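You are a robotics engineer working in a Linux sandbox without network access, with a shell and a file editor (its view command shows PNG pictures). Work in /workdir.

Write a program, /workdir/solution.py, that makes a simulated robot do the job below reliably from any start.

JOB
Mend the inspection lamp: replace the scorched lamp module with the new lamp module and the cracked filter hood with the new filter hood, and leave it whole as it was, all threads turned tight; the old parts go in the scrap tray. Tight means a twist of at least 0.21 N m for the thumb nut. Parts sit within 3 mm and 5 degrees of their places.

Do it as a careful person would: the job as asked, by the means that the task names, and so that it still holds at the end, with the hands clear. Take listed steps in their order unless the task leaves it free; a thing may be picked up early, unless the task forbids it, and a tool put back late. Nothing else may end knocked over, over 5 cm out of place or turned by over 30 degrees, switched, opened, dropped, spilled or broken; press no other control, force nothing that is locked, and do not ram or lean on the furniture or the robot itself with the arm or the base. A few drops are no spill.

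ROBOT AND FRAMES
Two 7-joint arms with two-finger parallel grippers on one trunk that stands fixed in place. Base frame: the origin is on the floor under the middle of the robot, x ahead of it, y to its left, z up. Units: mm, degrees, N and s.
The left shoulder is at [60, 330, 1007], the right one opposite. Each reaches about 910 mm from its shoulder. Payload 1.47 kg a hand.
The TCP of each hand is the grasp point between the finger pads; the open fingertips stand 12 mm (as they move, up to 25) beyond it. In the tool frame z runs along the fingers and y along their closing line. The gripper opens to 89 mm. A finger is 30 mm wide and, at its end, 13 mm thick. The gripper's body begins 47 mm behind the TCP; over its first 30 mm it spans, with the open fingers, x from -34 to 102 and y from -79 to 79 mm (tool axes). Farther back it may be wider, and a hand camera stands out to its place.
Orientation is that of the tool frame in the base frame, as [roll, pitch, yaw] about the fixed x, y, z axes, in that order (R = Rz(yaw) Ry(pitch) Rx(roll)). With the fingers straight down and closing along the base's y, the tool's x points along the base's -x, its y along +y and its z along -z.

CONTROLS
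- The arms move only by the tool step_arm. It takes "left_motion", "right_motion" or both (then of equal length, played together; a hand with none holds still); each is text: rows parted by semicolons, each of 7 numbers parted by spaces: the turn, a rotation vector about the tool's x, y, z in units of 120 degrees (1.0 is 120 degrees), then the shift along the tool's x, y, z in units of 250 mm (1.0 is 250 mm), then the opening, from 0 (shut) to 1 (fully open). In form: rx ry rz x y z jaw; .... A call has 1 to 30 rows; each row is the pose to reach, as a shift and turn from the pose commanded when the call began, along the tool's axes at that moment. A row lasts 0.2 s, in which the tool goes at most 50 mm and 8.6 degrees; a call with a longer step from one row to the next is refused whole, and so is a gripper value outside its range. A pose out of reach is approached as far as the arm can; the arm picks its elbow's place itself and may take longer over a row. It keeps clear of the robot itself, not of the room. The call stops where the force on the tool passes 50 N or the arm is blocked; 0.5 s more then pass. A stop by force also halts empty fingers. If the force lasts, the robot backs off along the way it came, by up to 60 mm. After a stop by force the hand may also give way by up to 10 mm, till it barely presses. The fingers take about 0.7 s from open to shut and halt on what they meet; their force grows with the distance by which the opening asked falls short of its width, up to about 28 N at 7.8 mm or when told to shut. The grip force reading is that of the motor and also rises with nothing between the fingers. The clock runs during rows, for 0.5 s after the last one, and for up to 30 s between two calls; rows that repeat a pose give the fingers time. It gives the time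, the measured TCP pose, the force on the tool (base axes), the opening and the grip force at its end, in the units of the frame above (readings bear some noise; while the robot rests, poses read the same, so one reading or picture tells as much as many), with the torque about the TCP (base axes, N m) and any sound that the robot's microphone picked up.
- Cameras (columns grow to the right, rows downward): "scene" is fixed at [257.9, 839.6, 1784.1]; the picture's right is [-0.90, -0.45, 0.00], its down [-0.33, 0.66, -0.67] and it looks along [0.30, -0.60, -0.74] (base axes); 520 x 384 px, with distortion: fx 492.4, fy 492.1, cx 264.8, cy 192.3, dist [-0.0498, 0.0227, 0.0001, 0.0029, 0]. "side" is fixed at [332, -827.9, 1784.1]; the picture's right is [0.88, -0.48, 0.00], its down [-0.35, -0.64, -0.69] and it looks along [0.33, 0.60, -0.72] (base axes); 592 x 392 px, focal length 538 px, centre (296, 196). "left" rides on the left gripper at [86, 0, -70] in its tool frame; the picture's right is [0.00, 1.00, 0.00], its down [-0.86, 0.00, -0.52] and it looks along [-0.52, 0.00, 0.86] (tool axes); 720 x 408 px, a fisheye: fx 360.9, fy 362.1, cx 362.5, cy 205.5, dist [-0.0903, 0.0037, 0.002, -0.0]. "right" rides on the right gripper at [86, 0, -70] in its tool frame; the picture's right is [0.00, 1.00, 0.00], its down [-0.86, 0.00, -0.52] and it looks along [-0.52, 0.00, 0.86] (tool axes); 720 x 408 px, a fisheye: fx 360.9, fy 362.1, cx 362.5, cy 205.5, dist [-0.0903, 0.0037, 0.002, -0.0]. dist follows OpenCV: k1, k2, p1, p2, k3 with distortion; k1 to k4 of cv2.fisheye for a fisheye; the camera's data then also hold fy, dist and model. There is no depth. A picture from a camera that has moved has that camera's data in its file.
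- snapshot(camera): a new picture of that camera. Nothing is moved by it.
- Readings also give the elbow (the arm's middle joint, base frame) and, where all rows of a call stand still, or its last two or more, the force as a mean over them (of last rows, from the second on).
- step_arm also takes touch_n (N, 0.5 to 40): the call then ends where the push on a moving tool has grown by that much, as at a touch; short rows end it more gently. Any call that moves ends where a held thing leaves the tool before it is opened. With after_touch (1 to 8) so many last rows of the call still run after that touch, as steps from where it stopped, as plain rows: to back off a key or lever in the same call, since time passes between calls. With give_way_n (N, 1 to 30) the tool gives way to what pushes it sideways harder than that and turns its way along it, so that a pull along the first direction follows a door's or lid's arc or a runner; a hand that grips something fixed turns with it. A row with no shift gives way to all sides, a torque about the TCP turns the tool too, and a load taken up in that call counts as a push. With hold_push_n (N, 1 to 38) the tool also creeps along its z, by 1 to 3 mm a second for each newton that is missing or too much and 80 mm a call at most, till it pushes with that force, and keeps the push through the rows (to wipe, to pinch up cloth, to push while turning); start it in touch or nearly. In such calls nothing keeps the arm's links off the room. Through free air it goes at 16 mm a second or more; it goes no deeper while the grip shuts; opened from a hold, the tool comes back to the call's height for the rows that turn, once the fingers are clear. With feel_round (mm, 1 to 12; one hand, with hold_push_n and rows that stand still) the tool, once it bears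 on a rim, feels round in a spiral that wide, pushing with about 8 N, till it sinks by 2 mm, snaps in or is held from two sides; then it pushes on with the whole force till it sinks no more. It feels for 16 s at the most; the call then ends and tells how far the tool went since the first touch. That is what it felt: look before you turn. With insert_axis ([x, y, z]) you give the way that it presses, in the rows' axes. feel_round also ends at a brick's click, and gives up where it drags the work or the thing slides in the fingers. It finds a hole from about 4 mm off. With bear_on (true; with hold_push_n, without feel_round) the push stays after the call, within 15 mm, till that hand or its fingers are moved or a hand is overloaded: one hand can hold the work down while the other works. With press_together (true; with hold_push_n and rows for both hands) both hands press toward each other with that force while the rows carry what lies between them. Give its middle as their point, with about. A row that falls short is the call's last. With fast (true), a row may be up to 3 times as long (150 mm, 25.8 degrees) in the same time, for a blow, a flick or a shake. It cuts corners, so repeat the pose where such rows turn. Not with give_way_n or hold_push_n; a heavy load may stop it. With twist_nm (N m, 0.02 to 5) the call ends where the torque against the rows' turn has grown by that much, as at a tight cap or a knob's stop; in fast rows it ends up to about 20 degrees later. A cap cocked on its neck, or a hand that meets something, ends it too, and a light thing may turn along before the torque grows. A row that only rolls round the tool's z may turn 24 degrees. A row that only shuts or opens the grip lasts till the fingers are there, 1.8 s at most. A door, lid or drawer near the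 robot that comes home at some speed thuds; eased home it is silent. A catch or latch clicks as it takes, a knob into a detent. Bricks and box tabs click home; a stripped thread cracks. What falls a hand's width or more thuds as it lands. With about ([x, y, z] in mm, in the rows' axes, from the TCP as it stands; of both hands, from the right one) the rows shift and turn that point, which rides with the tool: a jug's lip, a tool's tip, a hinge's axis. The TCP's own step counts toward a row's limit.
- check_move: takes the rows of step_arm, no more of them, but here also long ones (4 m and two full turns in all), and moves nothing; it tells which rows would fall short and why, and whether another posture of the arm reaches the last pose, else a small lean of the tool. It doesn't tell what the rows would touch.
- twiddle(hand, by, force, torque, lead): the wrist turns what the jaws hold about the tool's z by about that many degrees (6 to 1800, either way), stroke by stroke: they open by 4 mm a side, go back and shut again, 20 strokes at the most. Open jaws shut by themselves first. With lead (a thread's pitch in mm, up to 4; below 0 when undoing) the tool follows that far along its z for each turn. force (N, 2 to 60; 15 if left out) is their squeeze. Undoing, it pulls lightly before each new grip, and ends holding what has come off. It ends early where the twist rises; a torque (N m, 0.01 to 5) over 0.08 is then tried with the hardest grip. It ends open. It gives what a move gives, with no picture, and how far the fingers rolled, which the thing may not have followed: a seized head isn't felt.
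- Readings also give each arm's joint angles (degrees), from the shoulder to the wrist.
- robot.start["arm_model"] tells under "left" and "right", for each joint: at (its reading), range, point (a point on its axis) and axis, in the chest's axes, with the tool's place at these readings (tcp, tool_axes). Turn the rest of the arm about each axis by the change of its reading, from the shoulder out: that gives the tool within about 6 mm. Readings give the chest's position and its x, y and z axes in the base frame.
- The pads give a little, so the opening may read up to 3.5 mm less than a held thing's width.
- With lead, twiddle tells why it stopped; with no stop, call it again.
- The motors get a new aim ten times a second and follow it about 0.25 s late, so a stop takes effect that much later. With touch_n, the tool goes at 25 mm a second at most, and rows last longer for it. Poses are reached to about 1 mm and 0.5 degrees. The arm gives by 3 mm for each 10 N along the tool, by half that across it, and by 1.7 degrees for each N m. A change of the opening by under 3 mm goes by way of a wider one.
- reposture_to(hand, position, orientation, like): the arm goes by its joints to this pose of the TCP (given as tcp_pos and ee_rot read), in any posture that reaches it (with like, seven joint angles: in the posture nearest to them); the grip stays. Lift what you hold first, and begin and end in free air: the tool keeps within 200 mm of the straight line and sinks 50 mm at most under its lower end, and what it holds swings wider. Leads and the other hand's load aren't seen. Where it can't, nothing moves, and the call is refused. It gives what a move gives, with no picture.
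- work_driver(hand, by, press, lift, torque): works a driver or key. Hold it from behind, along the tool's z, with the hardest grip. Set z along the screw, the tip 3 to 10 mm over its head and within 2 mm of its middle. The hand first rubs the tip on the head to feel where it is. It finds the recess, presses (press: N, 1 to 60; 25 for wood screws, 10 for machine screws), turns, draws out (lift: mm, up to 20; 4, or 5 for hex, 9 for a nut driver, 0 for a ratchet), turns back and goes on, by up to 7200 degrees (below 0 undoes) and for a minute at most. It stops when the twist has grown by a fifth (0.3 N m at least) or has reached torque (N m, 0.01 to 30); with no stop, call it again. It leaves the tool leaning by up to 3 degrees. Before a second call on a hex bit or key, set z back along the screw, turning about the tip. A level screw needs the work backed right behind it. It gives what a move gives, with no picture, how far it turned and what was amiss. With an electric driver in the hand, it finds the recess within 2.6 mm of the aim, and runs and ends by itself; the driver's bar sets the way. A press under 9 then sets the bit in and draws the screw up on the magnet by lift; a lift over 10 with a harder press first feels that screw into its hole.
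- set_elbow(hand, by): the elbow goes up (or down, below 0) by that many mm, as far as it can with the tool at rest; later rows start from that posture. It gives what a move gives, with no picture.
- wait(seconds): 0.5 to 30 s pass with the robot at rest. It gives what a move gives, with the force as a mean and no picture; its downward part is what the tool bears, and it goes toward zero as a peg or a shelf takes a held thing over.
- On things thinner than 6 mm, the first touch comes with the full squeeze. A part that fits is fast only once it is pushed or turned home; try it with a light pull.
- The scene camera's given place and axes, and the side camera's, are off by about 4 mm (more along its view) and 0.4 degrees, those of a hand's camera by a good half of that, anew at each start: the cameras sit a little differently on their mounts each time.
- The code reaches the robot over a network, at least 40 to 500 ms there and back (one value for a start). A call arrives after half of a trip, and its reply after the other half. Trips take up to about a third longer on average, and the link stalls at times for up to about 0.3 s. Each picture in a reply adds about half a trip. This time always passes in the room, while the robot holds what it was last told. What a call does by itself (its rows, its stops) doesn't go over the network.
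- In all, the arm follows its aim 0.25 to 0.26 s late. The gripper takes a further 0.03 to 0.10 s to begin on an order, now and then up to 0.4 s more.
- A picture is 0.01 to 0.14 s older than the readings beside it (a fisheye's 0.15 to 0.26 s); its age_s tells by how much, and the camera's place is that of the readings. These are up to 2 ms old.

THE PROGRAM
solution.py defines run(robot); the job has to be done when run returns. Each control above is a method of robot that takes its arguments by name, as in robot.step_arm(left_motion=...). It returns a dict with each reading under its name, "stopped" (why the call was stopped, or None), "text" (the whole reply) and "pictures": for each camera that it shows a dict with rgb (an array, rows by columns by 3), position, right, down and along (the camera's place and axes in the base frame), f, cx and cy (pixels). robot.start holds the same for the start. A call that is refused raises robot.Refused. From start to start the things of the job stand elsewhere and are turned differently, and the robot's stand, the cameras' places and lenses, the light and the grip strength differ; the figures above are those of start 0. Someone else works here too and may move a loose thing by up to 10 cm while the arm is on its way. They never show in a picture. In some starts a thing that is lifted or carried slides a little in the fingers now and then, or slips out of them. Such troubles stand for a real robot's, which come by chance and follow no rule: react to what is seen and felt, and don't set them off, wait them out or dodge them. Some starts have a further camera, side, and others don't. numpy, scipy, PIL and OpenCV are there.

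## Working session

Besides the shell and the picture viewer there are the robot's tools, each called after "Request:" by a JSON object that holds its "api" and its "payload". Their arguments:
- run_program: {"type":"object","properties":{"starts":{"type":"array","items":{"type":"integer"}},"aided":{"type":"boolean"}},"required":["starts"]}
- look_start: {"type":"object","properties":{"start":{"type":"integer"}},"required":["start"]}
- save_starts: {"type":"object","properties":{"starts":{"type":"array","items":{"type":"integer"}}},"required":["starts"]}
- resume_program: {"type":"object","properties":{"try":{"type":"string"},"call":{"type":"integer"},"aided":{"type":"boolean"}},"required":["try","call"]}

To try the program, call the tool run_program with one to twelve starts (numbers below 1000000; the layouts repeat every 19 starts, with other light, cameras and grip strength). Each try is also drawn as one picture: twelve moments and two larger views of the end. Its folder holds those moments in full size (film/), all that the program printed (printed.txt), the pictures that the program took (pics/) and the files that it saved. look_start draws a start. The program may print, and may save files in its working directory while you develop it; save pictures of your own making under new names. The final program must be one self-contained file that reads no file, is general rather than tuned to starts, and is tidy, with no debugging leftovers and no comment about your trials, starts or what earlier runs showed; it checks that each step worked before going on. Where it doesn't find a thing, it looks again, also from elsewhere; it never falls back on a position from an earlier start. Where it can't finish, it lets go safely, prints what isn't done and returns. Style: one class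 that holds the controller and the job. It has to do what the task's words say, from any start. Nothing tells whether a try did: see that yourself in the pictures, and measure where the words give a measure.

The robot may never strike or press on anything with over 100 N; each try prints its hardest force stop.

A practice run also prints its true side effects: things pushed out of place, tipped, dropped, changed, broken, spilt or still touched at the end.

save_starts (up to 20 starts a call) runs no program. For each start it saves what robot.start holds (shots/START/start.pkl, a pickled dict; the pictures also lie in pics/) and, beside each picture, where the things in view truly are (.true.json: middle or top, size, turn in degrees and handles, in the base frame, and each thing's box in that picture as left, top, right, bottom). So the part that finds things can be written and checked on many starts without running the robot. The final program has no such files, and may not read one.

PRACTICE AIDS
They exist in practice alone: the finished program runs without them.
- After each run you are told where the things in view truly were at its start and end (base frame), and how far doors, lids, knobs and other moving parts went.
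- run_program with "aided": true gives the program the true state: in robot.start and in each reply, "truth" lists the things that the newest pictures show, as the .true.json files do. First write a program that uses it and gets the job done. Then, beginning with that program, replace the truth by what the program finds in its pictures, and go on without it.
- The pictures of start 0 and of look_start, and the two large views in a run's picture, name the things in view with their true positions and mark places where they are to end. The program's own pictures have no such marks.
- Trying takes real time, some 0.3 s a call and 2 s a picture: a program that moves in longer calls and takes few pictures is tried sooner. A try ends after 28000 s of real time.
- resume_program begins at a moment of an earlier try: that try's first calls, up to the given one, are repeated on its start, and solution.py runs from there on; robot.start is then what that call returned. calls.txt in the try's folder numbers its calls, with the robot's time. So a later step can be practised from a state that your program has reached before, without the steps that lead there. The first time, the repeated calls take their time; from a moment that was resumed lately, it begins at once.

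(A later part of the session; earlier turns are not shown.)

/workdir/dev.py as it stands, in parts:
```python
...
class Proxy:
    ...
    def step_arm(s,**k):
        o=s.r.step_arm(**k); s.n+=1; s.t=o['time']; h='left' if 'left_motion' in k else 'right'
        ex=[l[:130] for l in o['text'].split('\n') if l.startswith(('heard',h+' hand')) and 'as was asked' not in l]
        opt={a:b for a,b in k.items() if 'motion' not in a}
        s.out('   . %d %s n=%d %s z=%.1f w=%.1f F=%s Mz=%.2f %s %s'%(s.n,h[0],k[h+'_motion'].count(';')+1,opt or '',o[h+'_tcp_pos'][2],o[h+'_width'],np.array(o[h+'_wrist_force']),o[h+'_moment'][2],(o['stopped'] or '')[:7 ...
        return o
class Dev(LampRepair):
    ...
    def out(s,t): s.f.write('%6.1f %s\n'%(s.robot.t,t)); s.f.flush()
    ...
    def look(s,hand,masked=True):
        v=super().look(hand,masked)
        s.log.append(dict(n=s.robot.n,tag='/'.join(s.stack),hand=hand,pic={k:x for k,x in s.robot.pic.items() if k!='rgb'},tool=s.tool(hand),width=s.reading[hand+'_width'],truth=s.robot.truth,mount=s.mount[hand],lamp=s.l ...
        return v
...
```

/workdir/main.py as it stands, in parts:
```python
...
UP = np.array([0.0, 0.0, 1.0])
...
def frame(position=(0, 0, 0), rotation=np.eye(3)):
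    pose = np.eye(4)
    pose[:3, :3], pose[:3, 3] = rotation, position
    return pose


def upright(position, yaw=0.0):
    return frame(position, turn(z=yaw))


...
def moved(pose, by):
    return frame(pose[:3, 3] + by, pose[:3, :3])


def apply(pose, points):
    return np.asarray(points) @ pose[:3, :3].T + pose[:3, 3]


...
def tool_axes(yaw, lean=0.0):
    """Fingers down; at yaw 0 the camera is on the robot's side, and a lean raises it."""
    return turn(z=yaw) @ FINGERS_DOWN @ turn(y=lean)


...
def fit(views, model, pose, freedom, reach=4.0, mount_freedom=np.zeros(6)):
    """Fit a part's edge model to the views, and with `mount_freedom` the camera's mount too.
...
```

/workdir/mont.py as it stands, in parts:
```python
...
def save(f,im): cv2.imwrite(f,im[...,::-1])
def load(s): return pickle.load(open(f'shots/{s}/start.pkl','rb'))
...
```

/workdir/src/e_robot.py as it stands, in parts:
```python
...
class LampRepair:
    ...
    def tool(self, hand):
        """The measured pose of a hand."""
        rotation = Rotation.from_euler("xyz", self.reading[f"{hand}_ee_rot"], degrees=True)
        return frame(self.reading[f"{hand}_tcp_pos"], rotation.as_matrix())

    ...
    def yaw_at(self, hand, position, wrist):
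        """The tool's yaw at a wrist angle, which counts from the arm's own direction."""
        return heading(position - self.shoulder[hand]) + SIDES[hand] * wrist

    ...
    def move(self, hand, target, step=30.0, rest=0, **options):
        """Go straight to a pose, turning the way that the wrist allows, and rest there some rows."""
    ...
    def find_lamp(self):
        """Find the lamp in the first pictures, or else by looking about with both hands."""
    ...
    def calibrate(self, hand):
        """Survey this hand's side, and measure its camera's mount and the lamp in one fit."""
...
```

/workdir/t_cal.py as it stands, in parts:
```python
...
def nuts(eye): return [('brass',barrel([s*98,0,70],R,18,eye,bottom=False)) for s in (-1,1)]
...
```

```bash
cd /workdir; cat > solution.py <<'E'
import sys
sys.path.insert(0,'/workdir')
from dev import *
def run(robot):
    s=Dev(robot); s.find_lamp(); h='right'; s.calibrate(h)
    nut=s.nuts[0]; top=apply(nut.pose,18*UP); R=tool_axes(s.yaw_at(h,top,30)); T=frame(top-R@(0,0,75),R)
    def m():
        v=s.look(h); f=fit([v],s.lamp.edges,s.lamp.pose,(3,3,0,0,0,2)); return np.round(apply(f.pose,[-98,0,88])[:2]-top[:2],2).tolist()
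    for d in ((-90,0,0),(0,90,0),(0,-90,0),(0,0,90),'yaw','yaw2'):
        for rest in (0,1):
            s.move(h,moved(T,d) if not isinstance(d,str) else T@upright((0,0,0),60 if d=='yaw' else -25)); s.move(h,T,rest=rest); a=m(); b=m(); s.reading.update(robot.wait(seconds=1)); c=m()
            print(d,rest,a,b,c,np.round((s.tool(h)-T)[:3,3],1))
E
```

```text
(no output)
```

Request:
{"api": "run_program", "payload": {"starts": [18,3]}}

```text
start 18: the program ran to its end; ended at 105 s after 90 calls; force stops 0; side effects: none; picture: runs/018_start18/film.png
truly, at the start (base frame, mm): filter hood middle [517.0, 180.0, 751.0], turned -129.0 degrees; lamp module middle [437.0, -188.0, 751.0], turned 71.0 degrees; thumb nut middle [530.0, 13.0, 819.0], turned -90.0 degrees; thumb nut middle [530.0, -183.0, 819.0], turned -90.0 degrees; cracked filter hood middle [530.0, -85.0, 799.0], turned -90.0 degrees; tray top [585.0, -332.0, 744.0], turned -102.0 degrees; scrap tray middle [585.0, -332.0, 752.0], turned -102.0 degrees; lamp housing middle [530.0, -85.0, 782.0], turned -90.0 degrees; lamp leaflet middle [757.0, 46.0, 873.0], turned -99.0 degrees
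truly, at the end (base frame, mm): filter hood middle [517.0, 180.0, 751.0], turned -129.0 degrees; lamp module middle [437.0, -188.0, 751.0], turned 71.0 degrees; thumb nut middle [530.0, 13.0, 819.0], turned -90.0 degrees; thumb nut middle [530.0, -183.0, 819.0], turned -90.0 degrees; cracked filter hood middle [530.0, -85.0, 799.0], turned -90.0 degrees; tray top [585.0, -332.0, 744.0], turned -102.0 degrees; lamp housing middle [530.0, -85.0, 782.0], turned -90.0 degrees; scrap tray middle [585.0, -332.0, 752.0], turned -102.0 degrees; lamp leaflet middle [757.0, 46.0, 873.0], turned -99.0 degrees; blue last forepart middle [496.0, 395.0, 751.0], turned -180.0 degrees; green last forepart middle [502.0, 570.0, 751.0], turned -180.0 degrees; yellow last heel middle [579.0, 485.0, 774.0], turned -180.0 degrees; yellow instep block middle [659.0, 480.0, 763.0], turned -180.0 degrees; orange instep block middle [655.0, 395.0, 763.0], turned -180.0 degrees
(-90, 0, 0) 0 [-0.83, -0.46] [-0.37, -0.2] [-0.33, -0.19] [-0.1  0.1 -0.8]
(-90, 0, 0) 1 [-0.21, -0.07] [-0.27, 0.0] [-0.15, -0.1] [-0.  -0.2  0.2]
(0, 90, 0) 0 [0.4, 0.26] [-0.05, 0.18] [-0.09, 0.17] [-0.3 -0.6 -0.7]
(0, 90, 0) 1 [-0.13, 0.11] [-0.18, -0.04] [-0.13, -0.06] [-0.   0.5  0.7]
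(0, -90, 0) 0 [-0.42, 0.65] [-0.14, -0.16] [-0.2, -0.1] [ 0.3 -0.5  0.5]
(0, -90, 0) 1 [-0.66, -0.7] [-0.04, -0.27] [0.06, -0.17] [-0.3  0.3  0.1]
(0, 0, 90) 0 [0.13, -0.31] [0.05, -0.15] [0.03, -0.15] [-0.3  0.   0.3]
(0, 0, 90) 1 [-0.19, -0.22] [-0.11, -0.18] [-0.14, -0.22] [-0.8 -0.5 -0.6]
yaw 0 [-0.07, 0.1] [-0.06, -0.03] [0.03, 0.05] [0.2 0.3 0.1]
yaw 1 [-0.08, -0.0] [-0.01, -0.02] [0.05, -0.06] [0.2 0.3 0.4]
yaw2 0 [-0.65, 0.59] [-0.16, -0.07] [-0.2, -0.08] [-0.5  0.4 -0.3]
yaw2 1 [-0.32, 0.01] [-0.12, 0.0] [-0.18, 0.03] [-0.2 -0.2 -0. ]

start 3: the program ran to its end; ended at 100 s after 90 calls; force stops 0; side effects: none; picture: runs/018_start3/film.png
truly, at the start (base frame, mm): filter hood middle [521.0, 349.0, 751.0], turned 6.0 degrees; lamp module middle [432.0, 0.0, 751.0], turned -176.0 degrees; thumb nut middle [530.0, 113.0, 819.0], turned -90.0 degrees; thumb nut middle [530.0, -83.0, 819.0], turned -90.0 degrees; cracked filter hood middle [530.0, 15.0, 799.0], turned -90.0 degrees; tray top [552.0, -243.0, 744.0], turned -76.0 degrees; lamp housing middle [530.0, 15.0, 782.0], turned -90.0 degrees; scrap tray middle [552.0, -243.0, 752.0], turned -76.0 degrees; blue last forepart middle [496.0, 495.0, 751.0], turned -180.0 degrees
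truly, at the end (base frame, mm): filter hood middle [521.0, 349.0, 751.0], turned 6.0 degrees; lamp module middle [432.0, 0.0, 751.0], turned -176.0 degrees; thumb nut middle [530.0, 113.0, 819.0], turned -90.0 degrees; thumb nut middle [530.0, -83.0, 819.0], turned -90.0 degrees; cracked filter hood middle [530.0, 15.0, 799.0], turned -90.0 degrees; tray top [552.0, -243.0, 744.0], turned -76.0 degrees; lamp housing middle [530.0, 15.0, 782.0], turned -90.0 degrees; scrap tray middle [552.0, -243.0, 752.0], turned -76.0 degrees; blue last forepart middle [496.0, 495.0, 751.0], turned -180.0 degrees; yellow last heel middle [579.0, 585.0, 774.0], turned -180.0 degrees; lamp leaflet middle [907.0, 52.0, 873.0], turned -84.0 degrees; green last forepart middle [501.0, 670.0, 751.0], turned -180.0 degrees; orange instep block middle [655.0, 495.0, 763.0], turned -180.0 degrees
(-90, 0, 0) 0 [0.79, 1.36] [0.06, 0.33] [0.26, 0.17] [-0.6 -0.4  1.1]
(-90, 0, 0) 1 [0.14, 0.38] [0.05, 0.45] [-0.01, 0.37] [ 1.6 -0.5 -1.4]
(0, 90, 0) 0 [0.32, -0.19] [-0.02, 0.46] [0.05, 0.32] [-0.5  0.2  0.7]
(0, 90, 0) 1 [0.02, 0.32] [0.03, 0.29] [0.04, 0.3] [0.2 0.4 0.3]
(0, -90, 0) 0 [0.31, 0.49] [0.09, -0.06] [0.31, 0.56] [-0.9  0.4 -1.7]
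(0, -90, 0) 1 [0.16, 0.24] [0.07, 0.31] [0.08, 0.35] [-0.  -0.5  0.2]
(0, 0, 90) 0 [0.68, 0.44] [0.22, 0.48] [0.2, 0.38] [ 0.6 -1.   2.5]
(0, 0, 90) 1 [0.28, 0.37] [0.04, 0.41] [0.0, 0.46] [-0.1  0.3 -0.5]
yaw 0 [0.8, 0.23] [0.2, 0.29] [0.16, 0.18] [0.7 0.  0.5]
yaw 1 [-0.29, 0.88] [0.04, 0.38] [0.17, 0.46] [-0.1  0.3 -0.2]
yaw2 0 [0.05, 0.3] [0.15, 0.51] [0.1, 0.33] [ 0.1  0.3 -0.1]
yaw2 1 [0.23, 0.28] [0.24, 0.32] [0.23, 0.29] [ 0.2 -0.3 -0.1]
```

```bash
cd /workdir; cat > solution.py <<'E'
import sys
sys.path.insert(0,'/workdir')
from dev import *
def run(robot):
    s=Dev(robot); h='right'; T0=frame([520,-200,950],tool_axes(-30)); s.move(h,T0); rng=np.random.default_rng(0); out=[]
    aim=s.aim[h]
    for size in [0]*8+[3]*14+[15]*12+[80]*14:
        d=rng.normal(size=3); d*=size/norm(d); T=moved(aim,d) if size<80 else moved(T0,d*0.7); n=int(norm((T-aim)[:3,3])/(30 if size>20 else 3))+1
        rows=';'.join('0 0 0 %f %f %f 1'%tuple((inv(aim)@T)[:3,3]*(k+1)/n/250) for k in range(n))
        s.reading.update(robot.step_arm(right_motion=rows)); a=s.tool(h); s.reading.update(robot.wait(seconds=0.5)); b=s.tool(h)
        out.append([size,*(T-aim)[:3,3],*(a-T)[:3,3],*(b-T)[:3,3],*Rotation.from_matrix(b[:3,:3]@T[:3,:3].T).as_rotvec(degrees=True)]); aim=T
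    np.save('out.npy',out)
E
```

```text
(no output)
```

Request:
{"api": "run_program", "payload": {"starts": [3], "aided": true}}

```text
start 3: the program ran to its end; ended at 111 s after 97 calls; force stops 0; side effects: none; picture: runs/019_start3/film.png
truly, at the start (base frame, mm): filter hood middle [521.0, 349.0, 751.0], turned 6.0 degrees; lamp module middle [432.0, 0.0, 751.0], turned -176.0 degrees; thumb nut middle [530.0, 113.0, 819.0], turned -90.0 degrees; thumb nut middle [530.0, -83.0, 819.0], turned -90.0 degrees; cracked filter hood middle [530.0, 15.0, 799.0], turned -90.0 degrees; tray top [552.0, -243.0, 744.0], turned -76.0 degrees; lamp housing middle [530.0, 15.0, 782.0], turned -90.0 degrees; scrap tray middle [552.0, -243.0, 752.0], turned -76.0 degrees; blue last forepart middle [496.0, 495.0, 751.0], turned -180.0 degrees
truly, at the end (base frame, mm): filter hood middle [521.0, 349.0, 751.0], turned 6.0 degrees; lamp module middle [432.0, 0.0, 751.0], turned -176.0 degrees; thumb nut middle [530.0, 113.0, 819.0], turned -90.0 degrees; thumb nut middle [530.0, -83.0, 819.0], turned -90.0 degrees; cracked filter hood middle [530.0, 15.0, 799.0], turned -90.0 degrees; tray top [552.0, -243.0, 744.0], turned -76.0 degrees; scrap tray middle [552.0, -243.0, 752.0], turned -76.0 degrees; lamp housing middle [530.0, 15.0, 782.0], turned -90.0 degrees; blue last forepart middle [496.0, 495.0, 751.0], turned -180.0 degrees; lamp leaflet middle [907.0, 52.0, 873.0], turned -84.0 degrees
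```

```bash
cd /workdir; python3 -c "
import numpy as np
np.set_printoptions(suppress=True,precision=1,linewidth=200)
o=np.load('runs/019_start3/out.npy'); o[:,10:]*=10
print(o)"
```

```text
[[  0.    0.    0.    0.   -1.8   0.2  -0.   -1.8   0.2  -0.   -1.2   1.9   0. ]
 [  0.    0.    0.    0.   -1.8   0.2   0.1  -1.8   0.2   0.1  -1.2   1.9   0. ]
 [  0.    0.    0.    0.   -1.8   0.2   0.1  -1.8   0.2   0.1  -1.2   1.9   0. ]
 [  0.    0.    0.    0.   -1.8   0.2   0.1  -1.8   0.2   0.1  -1.2   1.9   0. ]
 [  0.    0.    0.    0.   -1.8   0.2   0.1  -1.8   0.2   0.1  -1.2   1.9   0. ]
 [  0.    0.    0.    0.   -1.8   0.2   0.1  -1.8   0.2   0.1  -1.2   1.9   0. ]
 [  0.    0.    0.    0.   -1.8   0.2   0.1  -1.8   0.2   0.1  -1.2   1.9   0. ]
 [  0.    0.    0.    0.   -1.8   0.2   0.1  -1.8   0.2  -0.   -1.2   1.9   0. ]
 [  3.    2.3   0.2  -1.9  -1.2   0.8  -0.2  -1.3   0.8  -0.2  -1.2   1.9   0. ]
 [  3.   -2.6  -1.3   0.6  -0.3   1.   -0.6  -0.4   1.   -0.7  -1.2   1.9   0. ]
 [  3.   -2.9  -0.6  -0.5  -0.2   0.3  -0.4  -0.2   0.3  -0.3  -1.2   1.9   0. ]
 [  3.    2.4   0.9   1.6   0.3   0.2  -0.6   0.3   0.4  -0.5  -1.2   1.9   0. ]
 [  3.   -1.9  -0.4   2.3   0.5  -0.3  -1.    0.5  -0.4  -1.   -1.2   1.9   0. ]
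 [  3.    1.8  -1.5   1.8   0.8  -0.5  -1.5   0.8  -0.4  -1.5  -1.2   1.9   0. ]
 [  3.    2.6   1.5   0.5   0.9   0.5  -0.6   0.7   0.4  -0.8  -1.2   1.9   0. ]
 [  3.   -0.4   1.8   2.4   0.8   0.2  -0.2   0.7   0.1  -0.5  -1.2   1.9   0. ]
 [  3.    2.4   1.7   0.5  -0.   -0.4  -0.8  -0.   -0.5  -0.8  -1.2   1.9   0. ]
 [  3.   -2.6  -0.    1.4   0.5   0.2  -0.6   0.5   0.1  -0.8  -1.2   1.9   0. ]
 [  3.   -2.7   0.8   0.9   0.   -0.6  -0.8   0.2  -0.6  -0.6  -1.2   1.9   0. ]
 [  3.    1.4  -2.3  -1.3   0.4   0.6  -0.4   0.4   0.6  -0.4  -1.2   1.9   0. ]
 [  3.   -0.6  -1.6   2.4   0.7  -0.4  -1.3   0.7  -0.3  -1.3  -1.2   1.9   0. ]
 [  3.   -2.3   1.5  -1.2   0.3  -0.   -1.    0.6  -0.1  -0.8  -1.2   1.9   0. ]
 [ 15.   11.    9.2   4.4   1.3   0.3  -0.2   1.1   0.5  -0.3  -1.2   1.9   0. ]
 [ 15.  -14.3   0.3   4.4   0.1  -0.1  -1.    0.2  -0.   -0.9  -1.2   1.9   0. ]
 [ 15.    6.9  -4.3  12.6   0.4  -0.8  -0.2   0.2  -0.6  -0.4  -1.2   1.9   0. ]
 [ 15.  -11.3  -5.7   8.    1.3   0.2  -0.6   1.3   0.1  -0.7  -1.2   1.9   0. ]
 [ 15.    0.4  14.9   1.4   1.2  -0.5   0.3   1.2  -0.5   0.3  -1.2   1.9   0. ]
 [ 15.   -7.2  -4.3 -12.4   0.6   0.1  -0.5   0.7  -0.   -0.5  -1.2   1.9   0. ]
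 [ 15.  -12.5   6.1   5.7   0.1  -0.3  -0.    0.2  -0.3   0.1  -1.2   1.9   0. ]
 [ 15.    8.6  -5.   11.2   1.   -0.4  -0.3   0.9  -0.3  -0.4  -1.2   1.9   0. ]
 [ 15.   -2.6  14.2  -3.9   0.7   0.6  -0.4   0.7   0.5  -0.2  -1.2   1.9   0. ]
 [ 15.   -8.5   2.9  12.    0.7  -0.5   0.3   0.7  -0.5   0.1  -1.2   1.9   0. ]
 [ 15.    1.6  -6.  -13.7   0.3   0.2   0.2   0.3   0.3   0.4  -1.2   1.9   0. ]
 [ 15.  -11.8   4.2   8.3   1.3   0.7  -0.1   1.4   0.8  -0.1  -1.2   1.9   0. ]
 [ 80.   36.9 -70.4 -12.7  -0.6   1.9  -0.8  -0.6   1.8  -1.   -1.2   1.9   0. ]
 [ 80.  -38.4  18.1 -13.2   1.    1.3   0.5   1.1   1.4   0.4  -0.9   0.5  -1. ]
 [ 80.   -8.4  34.3 -35.7   1.7   1.4  -2.2   1.6   1.7  -2.   -0.9   0.5  -1. ]
 [ 80.   78.8 -26.7  60.6   0.2   1.2   0.2   0.    1.1   0.   -0.9   0.5  -1. ]
 [ 80.   -3.1  -6.7  -1.4  -0.6   0.9  -0.3  -0.4   0.7  -0.3  -0.9   0.5  -1. ]
 [ 80.    3.1  53.5  -4.9   0.5   0.3  -0.7   0.1   1.4  -0.8  -0.9   0.5  -1. ]
 [ 80.   12.9  11.5 -36.8   1.   -2.   -1.    1.1  -1.2  -1.6  -0.9   0.5  -1. ]
 [ 80.  -87.2 -45.5 -30.2   1.3  -0.8  -1.6   1.7  -0.7  -1.3  -0.9   0.5  -1. ]
 [ 80.   -2.2  14.    6.    2.   -0.5  -0.8   1.8  -0.7  -0.9  -0.9   0.5  -1. ]
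 [ 80.   12.6 -48.5  30.6  -0.3  -1.2   0.   -0.1  -1.3  -0.1  -0.9   0.5  -1. ]
 [ 80.   53.4  93.2 -10.7   0.9  -1.    0.4   0.1  -0.8  -0.   -1.2   1.9  -1. ]
 [ 80.   13.2 -16.5  31.4   0.1  -0.2  -0.3   0.   -0.   -0.6  -1.2   1.9  -1. ]
 [ 80.  -77.2 -11.9 -23.7  -0.6  -1.7  -0.5  -0.4  -1.4   0.3  -1.2   1.9  -1. ]
 [ 80.   84.1   4.9  24.4   1.1  -0.9  -0.2   1.1  -0.9  -0.2   2.6  -1.5  -0. ]]
```

```bash
cd /workdir && ls && cat build.sh && wc -l src/*.py dev.py && cat src/a_geometry.py src/b_pictures.py
```

```text
__pycache__
base.py
build.sh
collect.py
core0.py
dev.py
main.py
mont.py
mounts.pkl
pics
runs
shots
solution.py
src
start0
t2.py
t3.py
t4.py
t5.py
t6.py
t7.py
t8.py
t_cal.py
tools_truth.py
v
vt.py
vw.py
cd /workdir; cat src/a_*.py src/b_*.py src/c_*.py src/d_*.py src/e_*.py > main.py; python3 -m pyflakes main.py 2>/dev/null || python3 -m py_compile main.py
   84 src/a_geometry.py
  100 src/b_pictures.py
  121 src/c_edges.py
  133 src/d_parts.py
  765 src/e_robot.py
   61 dev.py
 1264 total
"""Mend the inspection lamp: new lamp module, new filter hood, old parts into the scrap tray.

Poses are 4 x 4 matrices in the base frame (mm, degrees). A part's origin is the middle of its
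underside, with z up and x along its length.
"""
from itertools import combinations, product
from types import SimpleNamespace

import cv2
import numpy as np
from numpy.linalg import inv, norm
from scipy.spatial.transform import Rotation

UP = np.array([0.0, 0.0, 1.0])
FINGERS_DOWN = np.diag([-1.0, 1.0, -1.0])


# ---------------------------------------------------------------- geometry

def turn(x=0.0, y=0.0, z=0.0):
    """Rotation matrix of a rotation vector."""
    return Rotation.from_rotvec([x, y, z], degrees=True).as_matrix()


def frame(position=(0, 0, 0), rotation=np.eye(3)):
    pose = np.eye(4)
    pose[:3, :3], pose[:3, 3] = rotation, position
    return pose


def upright(position, yaw=0.0):
    return frame(position, turn(z=yaw))


def nudge(change):
    """Pose of a small change: three shifts and a rotation vector."""
    return frame(change[:3], turn(*change[3:6]))


def moved(pose, by):
    return frame(pose[:3, 3] + by, pose[:3, :3])


def apply(pose, points):
    return np.asarray(points) @ pose[:3, :3].T + pose[:3, 3]


def heading(vector):
    return np.degrees(np.arctan2(vector[1], vector[0]))


def nearest_angle(angle, to, period=360):
    return angle + period * np.round((to - angle) / period)


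def tool_axes(yaw, lean=0.0):
    """Fingers down; at yaw 0 the camera is on the robot's side, and a lean raises it."""
    return turn(z=yaw) @ FINGERS_DOWN @ turn(y=lean)


def yaw_and_lean(tool):
    """A tool pose's yaw, and the rotation vector of what is left."""
    _, _, z, w = Rotation.from_matrix(tool[:3, :3] @ FINGERS_DOWN).as_quat()
    yaw = np.degrees(2 * np.arctan2(z, w))
    return yaw, Rotation.from_matrix(tool_axes(yaw).T @ tool[:3, :3]).as_rotvec(degrees=True)


def apart(a, b):
    """Level distance between two poses."""
    return norm(a[:2, 3] - b[:2, 3])


def tilt(pose):
    return np.degrees(np.arccos(np.clip(pose[2, 2], -1, 1)))


def box_points(xs, ys, zs):
    return np.array(list(product(xs, ys, zs)), float)


def fingertip(opening):
    """How far the fingertips stand beyond the TCP."""
    return np.sqrt(55 ** 2 - (opening / 2 - 8) ** 2) - 29.5


# ---------------------------------------------------------------- pictures

def make_view(picture):
    """A picture with its camera model and the colour channels that the parts stand out in."""
    rgb = picture["rgb"].astype(np.float32)
    pale = (np.ptp(rgb, axis=2) < 0.25 * rgb.max(axis=2)) & (rgb.min(axis=2) > 70)
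    rgb /= np.median(rgb[pale], axis=0) if pale.sum() > 500 else 160.0
    r, g, b = cv2.split(cv2.GaussianBlur(rgb, (0, 0), 0.7))
    light = (r + g + b) / 3
    tints = {"brass": np.minimum(np.minimum(r, g) - b, 3 * g - 1.6 * r),
             "violet": np.minimum(b - g, 3 * (b - g) - 4 * (g - r)),
             "red": r - np.maximum(g, b),
             "brown": 2 * np.minimum(3 * (g - b), 2 * (r - g) - (g - b))}
    channels = {name: np.maximum(tint, 0) / (0.3 * light + 0.25) for name, tint in tints.items()}
    channels.update(light=2 * np.sqrt(light), dark=-2 * np.sqrt(light))
    axes = np.column_stack([picture["right"], picture["down"], picture["along"]])
    fisheye = picture.get("model") == "fisheye"
    dist = picture.get("dist")
    return SimpleNamespace(
        rgb=cv2.merge([r, g, b]), channels=channels, fisheye=fisheye,
        camera=frame(picture["position"], Rotation.from_matrix(axes).as_matrix()),
        lens=np.array([[picture["f"], 0, picture["cx"]],
                       [0, picture.get("fy", picture["f"]), picture["cy"]], [0, 0, 1]], float),
        dist=np.zeros(5) if dist is None else np.array(dist, float),
        clear=np.ones(light.shape, np.uint8))


def project(view, points, camera=None):
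    """Pixels of base-frame points; those that are not before the camera land far outside."""
    local = apply(inv(view.camera if camera is None else camera), points)
    ahead = local[:, 2] > 0.2 * norm(local, axis=1)
    local[~ahead] = UP
    if view.fisheye:
        pixels = cv2.fisheye.distortPoints((local[:, :2] / local[:, 2:])[None], view.lens, view.dist)
    else:
        pixels = cv2.projectPoints(local, np.zeros(3), np.zeros(3), view.lens, view.dist)[0]
    return np.where(ahead[:, None], pixels.reshape(-1, 2), -1e4)


def rays(view, pixels):
    """Unit directions in the base frame that these pixels look along."""
    undistort = cv2.fisheye.undistortPoints if view.fisheye else cv2.undistortPoints
    flat = undistort(np.array(pixels, float).reshape(-1, 1, 2), view.lens, view.dist).reshape(-1, 2)
    along = np.column_stack([flat, np.ones(len(flat))]) @ view.camera[:3, :3].T
    return along / norm(along, axis=1, keepdims=True)


def on_level(view, pixels, height):
    """Where these pixels meet the level plane at that height."""
    along, eye = rays(view, pixels), view.camera[:3, 3]
    return eye + along * ((height - eye[2]) / np.minimum(along[:, 2], -0.05))[:, None]


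def sample(image, pixels):
    """Values of an image at an array of pixels; zero outside it."""
    pixels = np.asarray(pixels, np.float32)
    values = cv2.remap(image, np.atleast_2d(pixels[..., 0]), np.atleast_2d(pixels[..., 1]),
                       cv2.INTER_NEAREST if image.dtype == np.uint8 else cv2.INTER_LINEAR)
    return values.reshape(pixels.shape[:-1] + image.shape[2:])


def hide(view, points):
    """Mark the part of the picture that a convex body covers."""
    pixels = project(view, points)
    pixels = pixels[pixels[:, 0] > -5e3].astype(np.int32)
    if len(pixels) > 2:
        cv2.fillConvexPoly(view.clear, cv2.convexHull(pixels), 0)


def hide_hand(view, tool, opening):
    """Mark the fingers, their links and the dark corners outside the lens."""
    if view.fisheye:
        rows, columns = np.indices(view.clear.shape)
        radius = np.hypot(columns - view.lens[0, 2], rows - view.lens[1, 2])
        view.clear[radius > 0.97 * view.lens[0, 0]] = 0
    half, end = opening / 2, fingertip(opening)
    across = np.linspace(-16, 16, 5)
    for side in (-1, 1):
        hide(view, apply(tool, box_points(across, side * np.array([half - 1, half + 16]),
                                          np.linspace(end - 40, end + 1.5, 5))))
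        hide(view, apply(tool, box_points(across * 1.3, side * np.array([0.6 * half, half + 26]),
                                          np.linspace(-60, end - 38, 5))))


def blobs(view, channel, level):
    """Outlines (pixel arrays) of the patches of a colour; thin lines do not part them."""
    mask = (view.channels[channel] > level) & (view.clear > 0)
    mask = cv2.morphologyEx(mask.astype(np.uint8), cv2.MORPH_CLOSE, np.ones((7, 7), np.uint8))
    outlines = cv2.findContours(mask, cv2.RETR_EXTERNAL, cv2.CHAIN_APPROX_NONE)[0]
    return [outline[:, 0].astype(float) for outline in outlines if len(outline) >= 4]


def bare_table(view):
    """Mask of the pixels that are pale, grey and smooth."""
    light = cv2.GaussianBlur(view.rgb.mean(axis=2), (0, 0), 1.0)
    steep = np.hypot(*np.gradient(light))
    bare = (np.ptp(view.rgb, axis=2) < 0.4 * light) & (light > 0.5) & (light < 1.35) & (steep < 0.03)
    return bare.astype(np.uint8) * view.clear
```

```bash
cd /workdir && cat src/c_edges.py src/d_parts.py
```

```text
# ---------------------------------------------------------------- edge models
# An edge is (channel, rows of point, tangent, outward direction): the channel falls outward.
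# The channel "either" stands for a step in brightness whichever way it goes.

def arc(centre, radius, middle=0.0, span=360.0):
    count = max(2, int(span / 360 * (16 + 2.5 * radius)))
    angles = np.radians(middle + span * ((np.arange(count) + 0.5) / count - 0.5))
    out = np.column_stack([np.cos(angles), np.sin(angles), np.zeros(count)])
    return np.hstack([centre + radius * out, np.cross(UP, out), out])


def inward(rows):
    return rows * np.repeat([1, 1, -1], 3)


def line(start, end, out, count):
    start, end = np.array(start, float), np.array(end, float)
    points = start + (np.arange(count)[:, None] + 0.5) / count * (end - start)
    return np.hstack([points, np.tile([*(end - start) / norm(end - start), *out], (count, 1))])


def slab(length, width, top, eye, corner, depth=0.0, taper=0.0):
    """Outline of a level plate, or of a box with tapering walls under it, without the corners."""
    rows = []
    for (half, run, count), yaw in zip([(length / 2, width / 2, 14), (width / 2, length / 2, 24)] * 2,
                                       (0, 90, 180, 270)):
        out, along, _ = turn(z=yaw).T
        middle = half * out + top * UP
        if (eye - middle) @ (depth * out - taper * UP) > 0:
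            middle -= taper * out + depth * UP
        rows.append(line(middle - (run - corner) * along, middle + (run - corner) * along, out, count))
    return np.vstack(rows)


def barrel(foot, radius, height, eye, bottom=True, sides=True):
    """Outline of an upright cylinder as seen from the eye."""
    foot = np.array(foot, float)
    facing = heading(eye - foot)
    half = np.degrees(np.arccos(min(1.0, radius / (norm((eye - foot)[:2]) + 1e-6))))
    rows = [arc(foot + height * UP, radius, facing + 180, 360 - 2 * half)]
    if sides and half > 45:
        for side in (-1, 1):
            out = turn(z=facing + side * half)[:, 0]
            rows.append(line(foot + radius * out, foot + radius * out + height * UP, out, 6))
    if bottom and half > 10:
        rows.append(arc(foot, radius, facing, 2 * half))
    return np.vstack(rows)


def edge_steps(view, pose, edges, reach):
    """Look across each edge for the step that belongs to it, up to `reach` mm away.

    Gives the points (in the part's frame), their normals and found places in the picture,
    and whether a step was found at all.
    """
    rows = np.vstack([r for _, r in edges])
    names = np.concatenate([[name] * len(r) for name, r in edges])
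    at, along, out = (project(view, apply(pose, rows[:, :3] + d)) for d in (0, rows[:, 3:6], rows[:, 6:]))
    normal = (along - at)[:, ::-1] * [1, -1]
    normal /= norm(normal, axis=1, keepdims=True) + 1e-9
    normal *= np.where(np.sum(normal * (out - at), axis=1) < 0, -1, 1)[:, None]
    seen = np.all([sample(view.clear, at + k * normal) for k in (-2, 0, 2)], axis=0)
    rows, names, at, normal = rows[seen], names[seen], at[seen], normal[seen]
    if len(rows) < 8:
        return None
    limit = np.maximum(2.0, reach * view.lens[0, 0] / norm(apply(pose, rows[:, :3]) - view.camera[:3, 3], axis=1))
    offsets = np.arange(-np.ceil(limit.max()) - 2, np.ceil(limit.max()) + 2.1, 0.5)
    pixels = at[:, None] + offsets[:, None] * normal[:, None]
    fall = np.zeros((len(rows), len(offsets) - 4))
    for name in set(names):
        values = sample(view.channels["light" if name == "either" else name], pixels[names == name])
        drop = values[:, :-4] - values[:, 4:]
        fall[names == name] = np.abs(drop) if name == "either" else drop
    clear = sample(view.clear, pixels)
    fall *= clear[:, :-4] * clear[:, 4:]
    offsets, each = offsets[2:-2], np.arange(len(rows))
    best = np.argmax((fall * np.exp(-0.5 * (offsets / limit[:, None]) ** 2))[:, 1:-1], axis=1) + 1
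    for _ in range(2):
        best = np.clip(best + np.argmax([fall[each, best + k] for k in (-1, 0, 1)], axis=0) - 1, 1, len(offsets) - 2)
    before, peak, after = (fall[each, best + k] for k in (-1, 0, 1))
    offset = offsets[best] + 0.5 * np.clip((before - after) / (2 * (before - 2 * peak + after) - 1e-9), -1, 1)
    found = (peak > 0.06) & (np.abs(offset) <= limit)
    return rows[:, :3], normal, at + offset[:, None] * normal, found


def fit(views, model, pose, freedom, reach=4.0, mount_freedom=np.zeros(6)):
    """Fit a part's edge model to the views, and with `mount_freedom` the camera's mount too.

    `freedom` gives the spread of the pose's three shifts and three turns, in its own axes.
    Gives the pose, the share and number of edge points that agree with it, the doubt left
    about its place (mm) and the mount's correction.
    """
    spread = np.concatenate([freedom, mount_freedom]).astype(float)
    free, change = np.flatnonzero(spread), np.zeros(12)
    edges = [model(apply(inv(pose), view.camera[:3, 3])) for view in views]

    def misses(change):
        part, mount = pose @ nudge(change), nudge(change[6:])
        return np.concatenate([np.sum((project(v, apply(part, points), v.camera @ mount) - places) * normal, axis=1)
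                               for v, (points, normal, places, _) in steps])

    for distance in (reach, reach, reach / 2, 1.0, 0.6):
        steps = [(view, edge_steps(SimpleNamespace(**{**vars(view), "camera": view.camera @ nudge(change[6:])}),
                                   pose @ nudge(change), edge, distance)) for view, edge in zip(views, edges)]
        steps = [(view, step) for view, step in steps if step is not None]
        if not steps:
            return SimpleNamespace(pose=pose, share=0.0, count=0, doubt=np.inf, mount=np.eye(4))
        found = np.concatenate([step[3] for _, step in steps])
        miss = misses(change)
        slope = np.column_stack([(misses(change + 0.01 * np.eye(12)[k]) - miss) / 0.01 for k in free])
        update = np.zeros(len(free))
        for softness in np.geomspace(1 + distance, 0.5, 6):
            weight = found / (1 + ((miss + slope @ update) / softness) ** 2)
            doubt = inv(slope.T @ (weight[:, None] * slope) + np.diag(spread[free] ** -2.0))
            update = -doubt @ (slope.T @ (weight * miss) + change[free] / spread[free] ** 2)
        change[free] += update
    agree = found & (np.abs(misses(change)) < 1.0)
    return SimpleNamespace(pose=pose @ nudge(change), share=agree.mean(), count=agree.sum(),
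                           doubt=np.sqrt(doubt[0, 0] + doubt[1, 1]), mount=nudge(change[6:]))


# ---------------------------------------------------------------- the parts

STUD_PLACES = (-98.0, 98.0)     # along the lamp
SOCKET_PLACES = (-52.0, 0.0, 52.0)
SOCKET_FLOOR, HOUSING_TOP, HOOD_SEAT, NUT_SEAT, STUD_TOP = 38.0, 46.0, 48.0, 70.0, 85.0
THREAD_LENGTH, PITCH = 7.0, 1.25
TRAY_FLOOR = 4.0
GAP = 7.0                       # between an open finger and the part


def nut_edges(eye):
    return [("brass", barrel((0, 0, 0), 14.05, 18, eye, bottom=False)), ("brass", inward(arc(18 * UP, 3.85)))]


def module_edges(eye):
    led = barrel(18.6 * UP, 3.0, 1.7, eye, sides=False)
    return [("either", arc(22 * UP, 15.4)), ("either", arc(22 * UP, 13.0)), ("violet", led), ("dark", led)]


def scorched_edges(eye):
    return [("brown", barrel((0, 0, 0), 15.4, 22, eye, bottom=False)), ("brown", inward(arc(22 * UP, 13.0)))]


def hood_edges(eye):
    return [("violet", slab(145.6, 39.8, 22, eye, corner=2))]


def stud_edges(eye):
    return [("light", barrel((NUT_SEAT + 2) * UP, 3.0, STUD_TOP - NUT_SEAT - 2, eye, bottom=False))]


def tray_edges(eye):
    return [("red", slab(270, 150, 25, eye, corner=15, depth=25, taper=4))]


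# size: length, width, height.
# patch: channel, level, length, width and height of the coloured patch that gives the part away.
# least: the share of its edge points that must be found.
# play: how far it may be from where the fingers took it (three shifts, three turns).
# grasps: lean about the closing line, lean across it, and the fingertips' height over its underside.
LEANED = [(lean, 0, 2.5) for lean in (15, -15, 25, -25, 35, -35)]
NUT = dict(size=(28, 28, 18), edges=nut_edges, patch=("brass", 0.6, 30, 30, 12), least=0.45,
           play=(0.5, 0.5, 1, 0, 0, 0), grasps=[(0, 0, 3.0)] + LEANED)
MODULE = dict(size=(31, 31, 22), edges=module_edges, patch=("violet", 0.4, 7, 7, 19.4), least=0.33,
              play=(0.1, 0.5, 2, 0, 0, 0), grasps=[(0, 0, 10.5)] + LEANED)
SCORCHED = dict(size=(31, 31, 22), edges=scorched_edges, patch=("brown", 0.5, 33, 33, 17), least=0.33,
                play=(0.1, 0.5, 2, 0, 0, 0), grasps=[(0, 0, 10.5), (8, 0, 10.5), (-8, 0, 10.5)] + LEANED)
HOOD = dict(size=(226, 50, 22), edges=hood_edges, patch=("violet", 0.6, 146, 40, 22), least=0.6,
            play=(3, 1, 2, 0.5, 3, 1), grasps=list(product((0, 10, -10, 20, -20), (0, 8, -8, 16, -16), [3.0])))
TRAY = dict(size=(270, 150, 25), edges=tray_edges, patch=("red", 0.6, 270, 150, 18), least=0.5)


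def make_part(name, kind, pose=None, seat=None):
    """`seat` is the part's place in the lamp while it is fitted there.

    `hand` and `hold` (the tool's pose in the part's frame) are set while the part is held.
    """
    return SimpleNamespace(name=name, pose=pose, seat=seat, hand=None, hold=None,
                           round=kind["size"][0] == kind["size"][1], **kind)


def grasp(part, lean, side_lean, tip_height):
    """The tool's pose in the part's frame, closing across the part's middle."""
    width = part.size[1]
    rotation = FINGERS_DOWN @ turn(side_lean, lean)
    tips = box_points((-15, 15), (-width / 2 - 4, width / 2 + 4), [6]) @ rotation.T
    return frame((tip_height - tips[:, 2].min()) * UP, rotation) @ frame([0, 0, 6 - fingertip(width)])


def hand_points(width):
    """Points on the outside of the hand (tool frame), from gripping that width to letting it go."""
    half, end = width / 2, fingertip(width)
    fingers = [box_points((-15, -5, 5, 15), side * np.array([half + 2, half + GAP + thickness]), [end - back])
               for side in (-1, 1) for back, thickness in ((0, 13), (15, 14), (30, 20), (45, 26))]
    palm = box_points(np.linspace(-34, 34, 6), np.linspace(-79, 79, 13), [-47])
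    camera = box_points(np.linspace(46, 102, 5), np.linspace(-45, 45, 8), [-47])
    return np.vstack(fingers + [palm, camera])


def body_points(part):
    """Points along the outline of a part's underside and top."""
    length, width, height = part.size
    if part.round:
        return np.vstack([arc(z * UP, width / 2)[::3, :3] for z in (0, height)])
    return box_points(np.linspace(-length / 2, length / 2, 17), (-width / 2, width / 2), (0, height))


def guess_poses(view, part, level):
    """Poses on that level that the patches of the part's colour suggest."""
    channel, strength, length, width, height = part.patch
    poses = []
    for outline in blobs(view, channel, strength):
        points = on_level(view, outline, level + height)[:, :2].astype(np.float32)
        centre, extent, angle = cv2.minAreaRect(points)
        if part.round:
            if 0.3 * width < min(extent) and max(extent) < 1.9 * width:
                poses.append(upright([*centre, level]))
            continue
        for seen, yaw in ((extent, angle), (extent[::-1], angle + 90)):
            if 0.3 * length < seen[0] < length + 25 and 0.5 * width < seen[1] < width + 25:
                slack = [(-gap, gap) if gap > 3 else (0,) for gap in (np.array([length, width]) - seen) / 2]
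                poses += [upright([*centre, level], yaw) @ frame([*shift, 0]) for shift in product(*slack)]
    return poses


def locate_lamp(views):
    """The lamp's rough pose: two brass patches a stud distance apart, each seen from two sides."""
    sights = []
    for view in views:
        for outline in blobs(view, "brass", 0.6):
            (column, row), radius = cv2.minEnclosingCircle(outline.astype(np.float32))
            middle, rim = rays(view, [(column, row), (column, row + radius + 0.5)])
            sights.append((view.camera[:3, 3], middle, 15.5 / norm(rim - middle)))
    nuts = []
    for (eye_a, a, far_a), (eye_b, b, far_b) in combinations(sights, 2):
        if norm(eye_a - eye_b) > 60 and a @ b < 0.99:
            s, t = np.linalg.lstsq(np.column_stack([a, -b]), eye_b - eye_a, rcond=None)[0]
            gap = norm(eye_a + s * a - eye_b - t * b)
            if gap < 8 + 0.012 * max(s, t) and 0.7 < s / far_a < 1.4 and 0.7 < t / far_b < 1.4:
                nuts.append((t * (eye_a + s * a) + s * (eye_b + t * b)) / (s + t))
    best, best_score = None, 0.0
    for a, b in combinations(nuts, 2):
        error = np.hypot(norm(a - b) - np.ptp(STUD_PLACES), a[2] - b[2])
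        if error < 20:
            pose = upright((a + b) / 2 - (NUT_SEAT + 9) * UP, nearest_angle(heading(a - b), 90, 180))
            window = apply(pose, box_points(np.linspace(-65, 65, 7), (-10, 0, 10), [NUT_SEAT]))
            violet = sorted(np.mean(sample(v.channels["violet"], project(v, window)) > 0.5) for v in views)
            score = sum(violet) - error / 40
            if violet[-2] > 0.4 and score > best_score:
                best, best_score = pose, score
    return best
```

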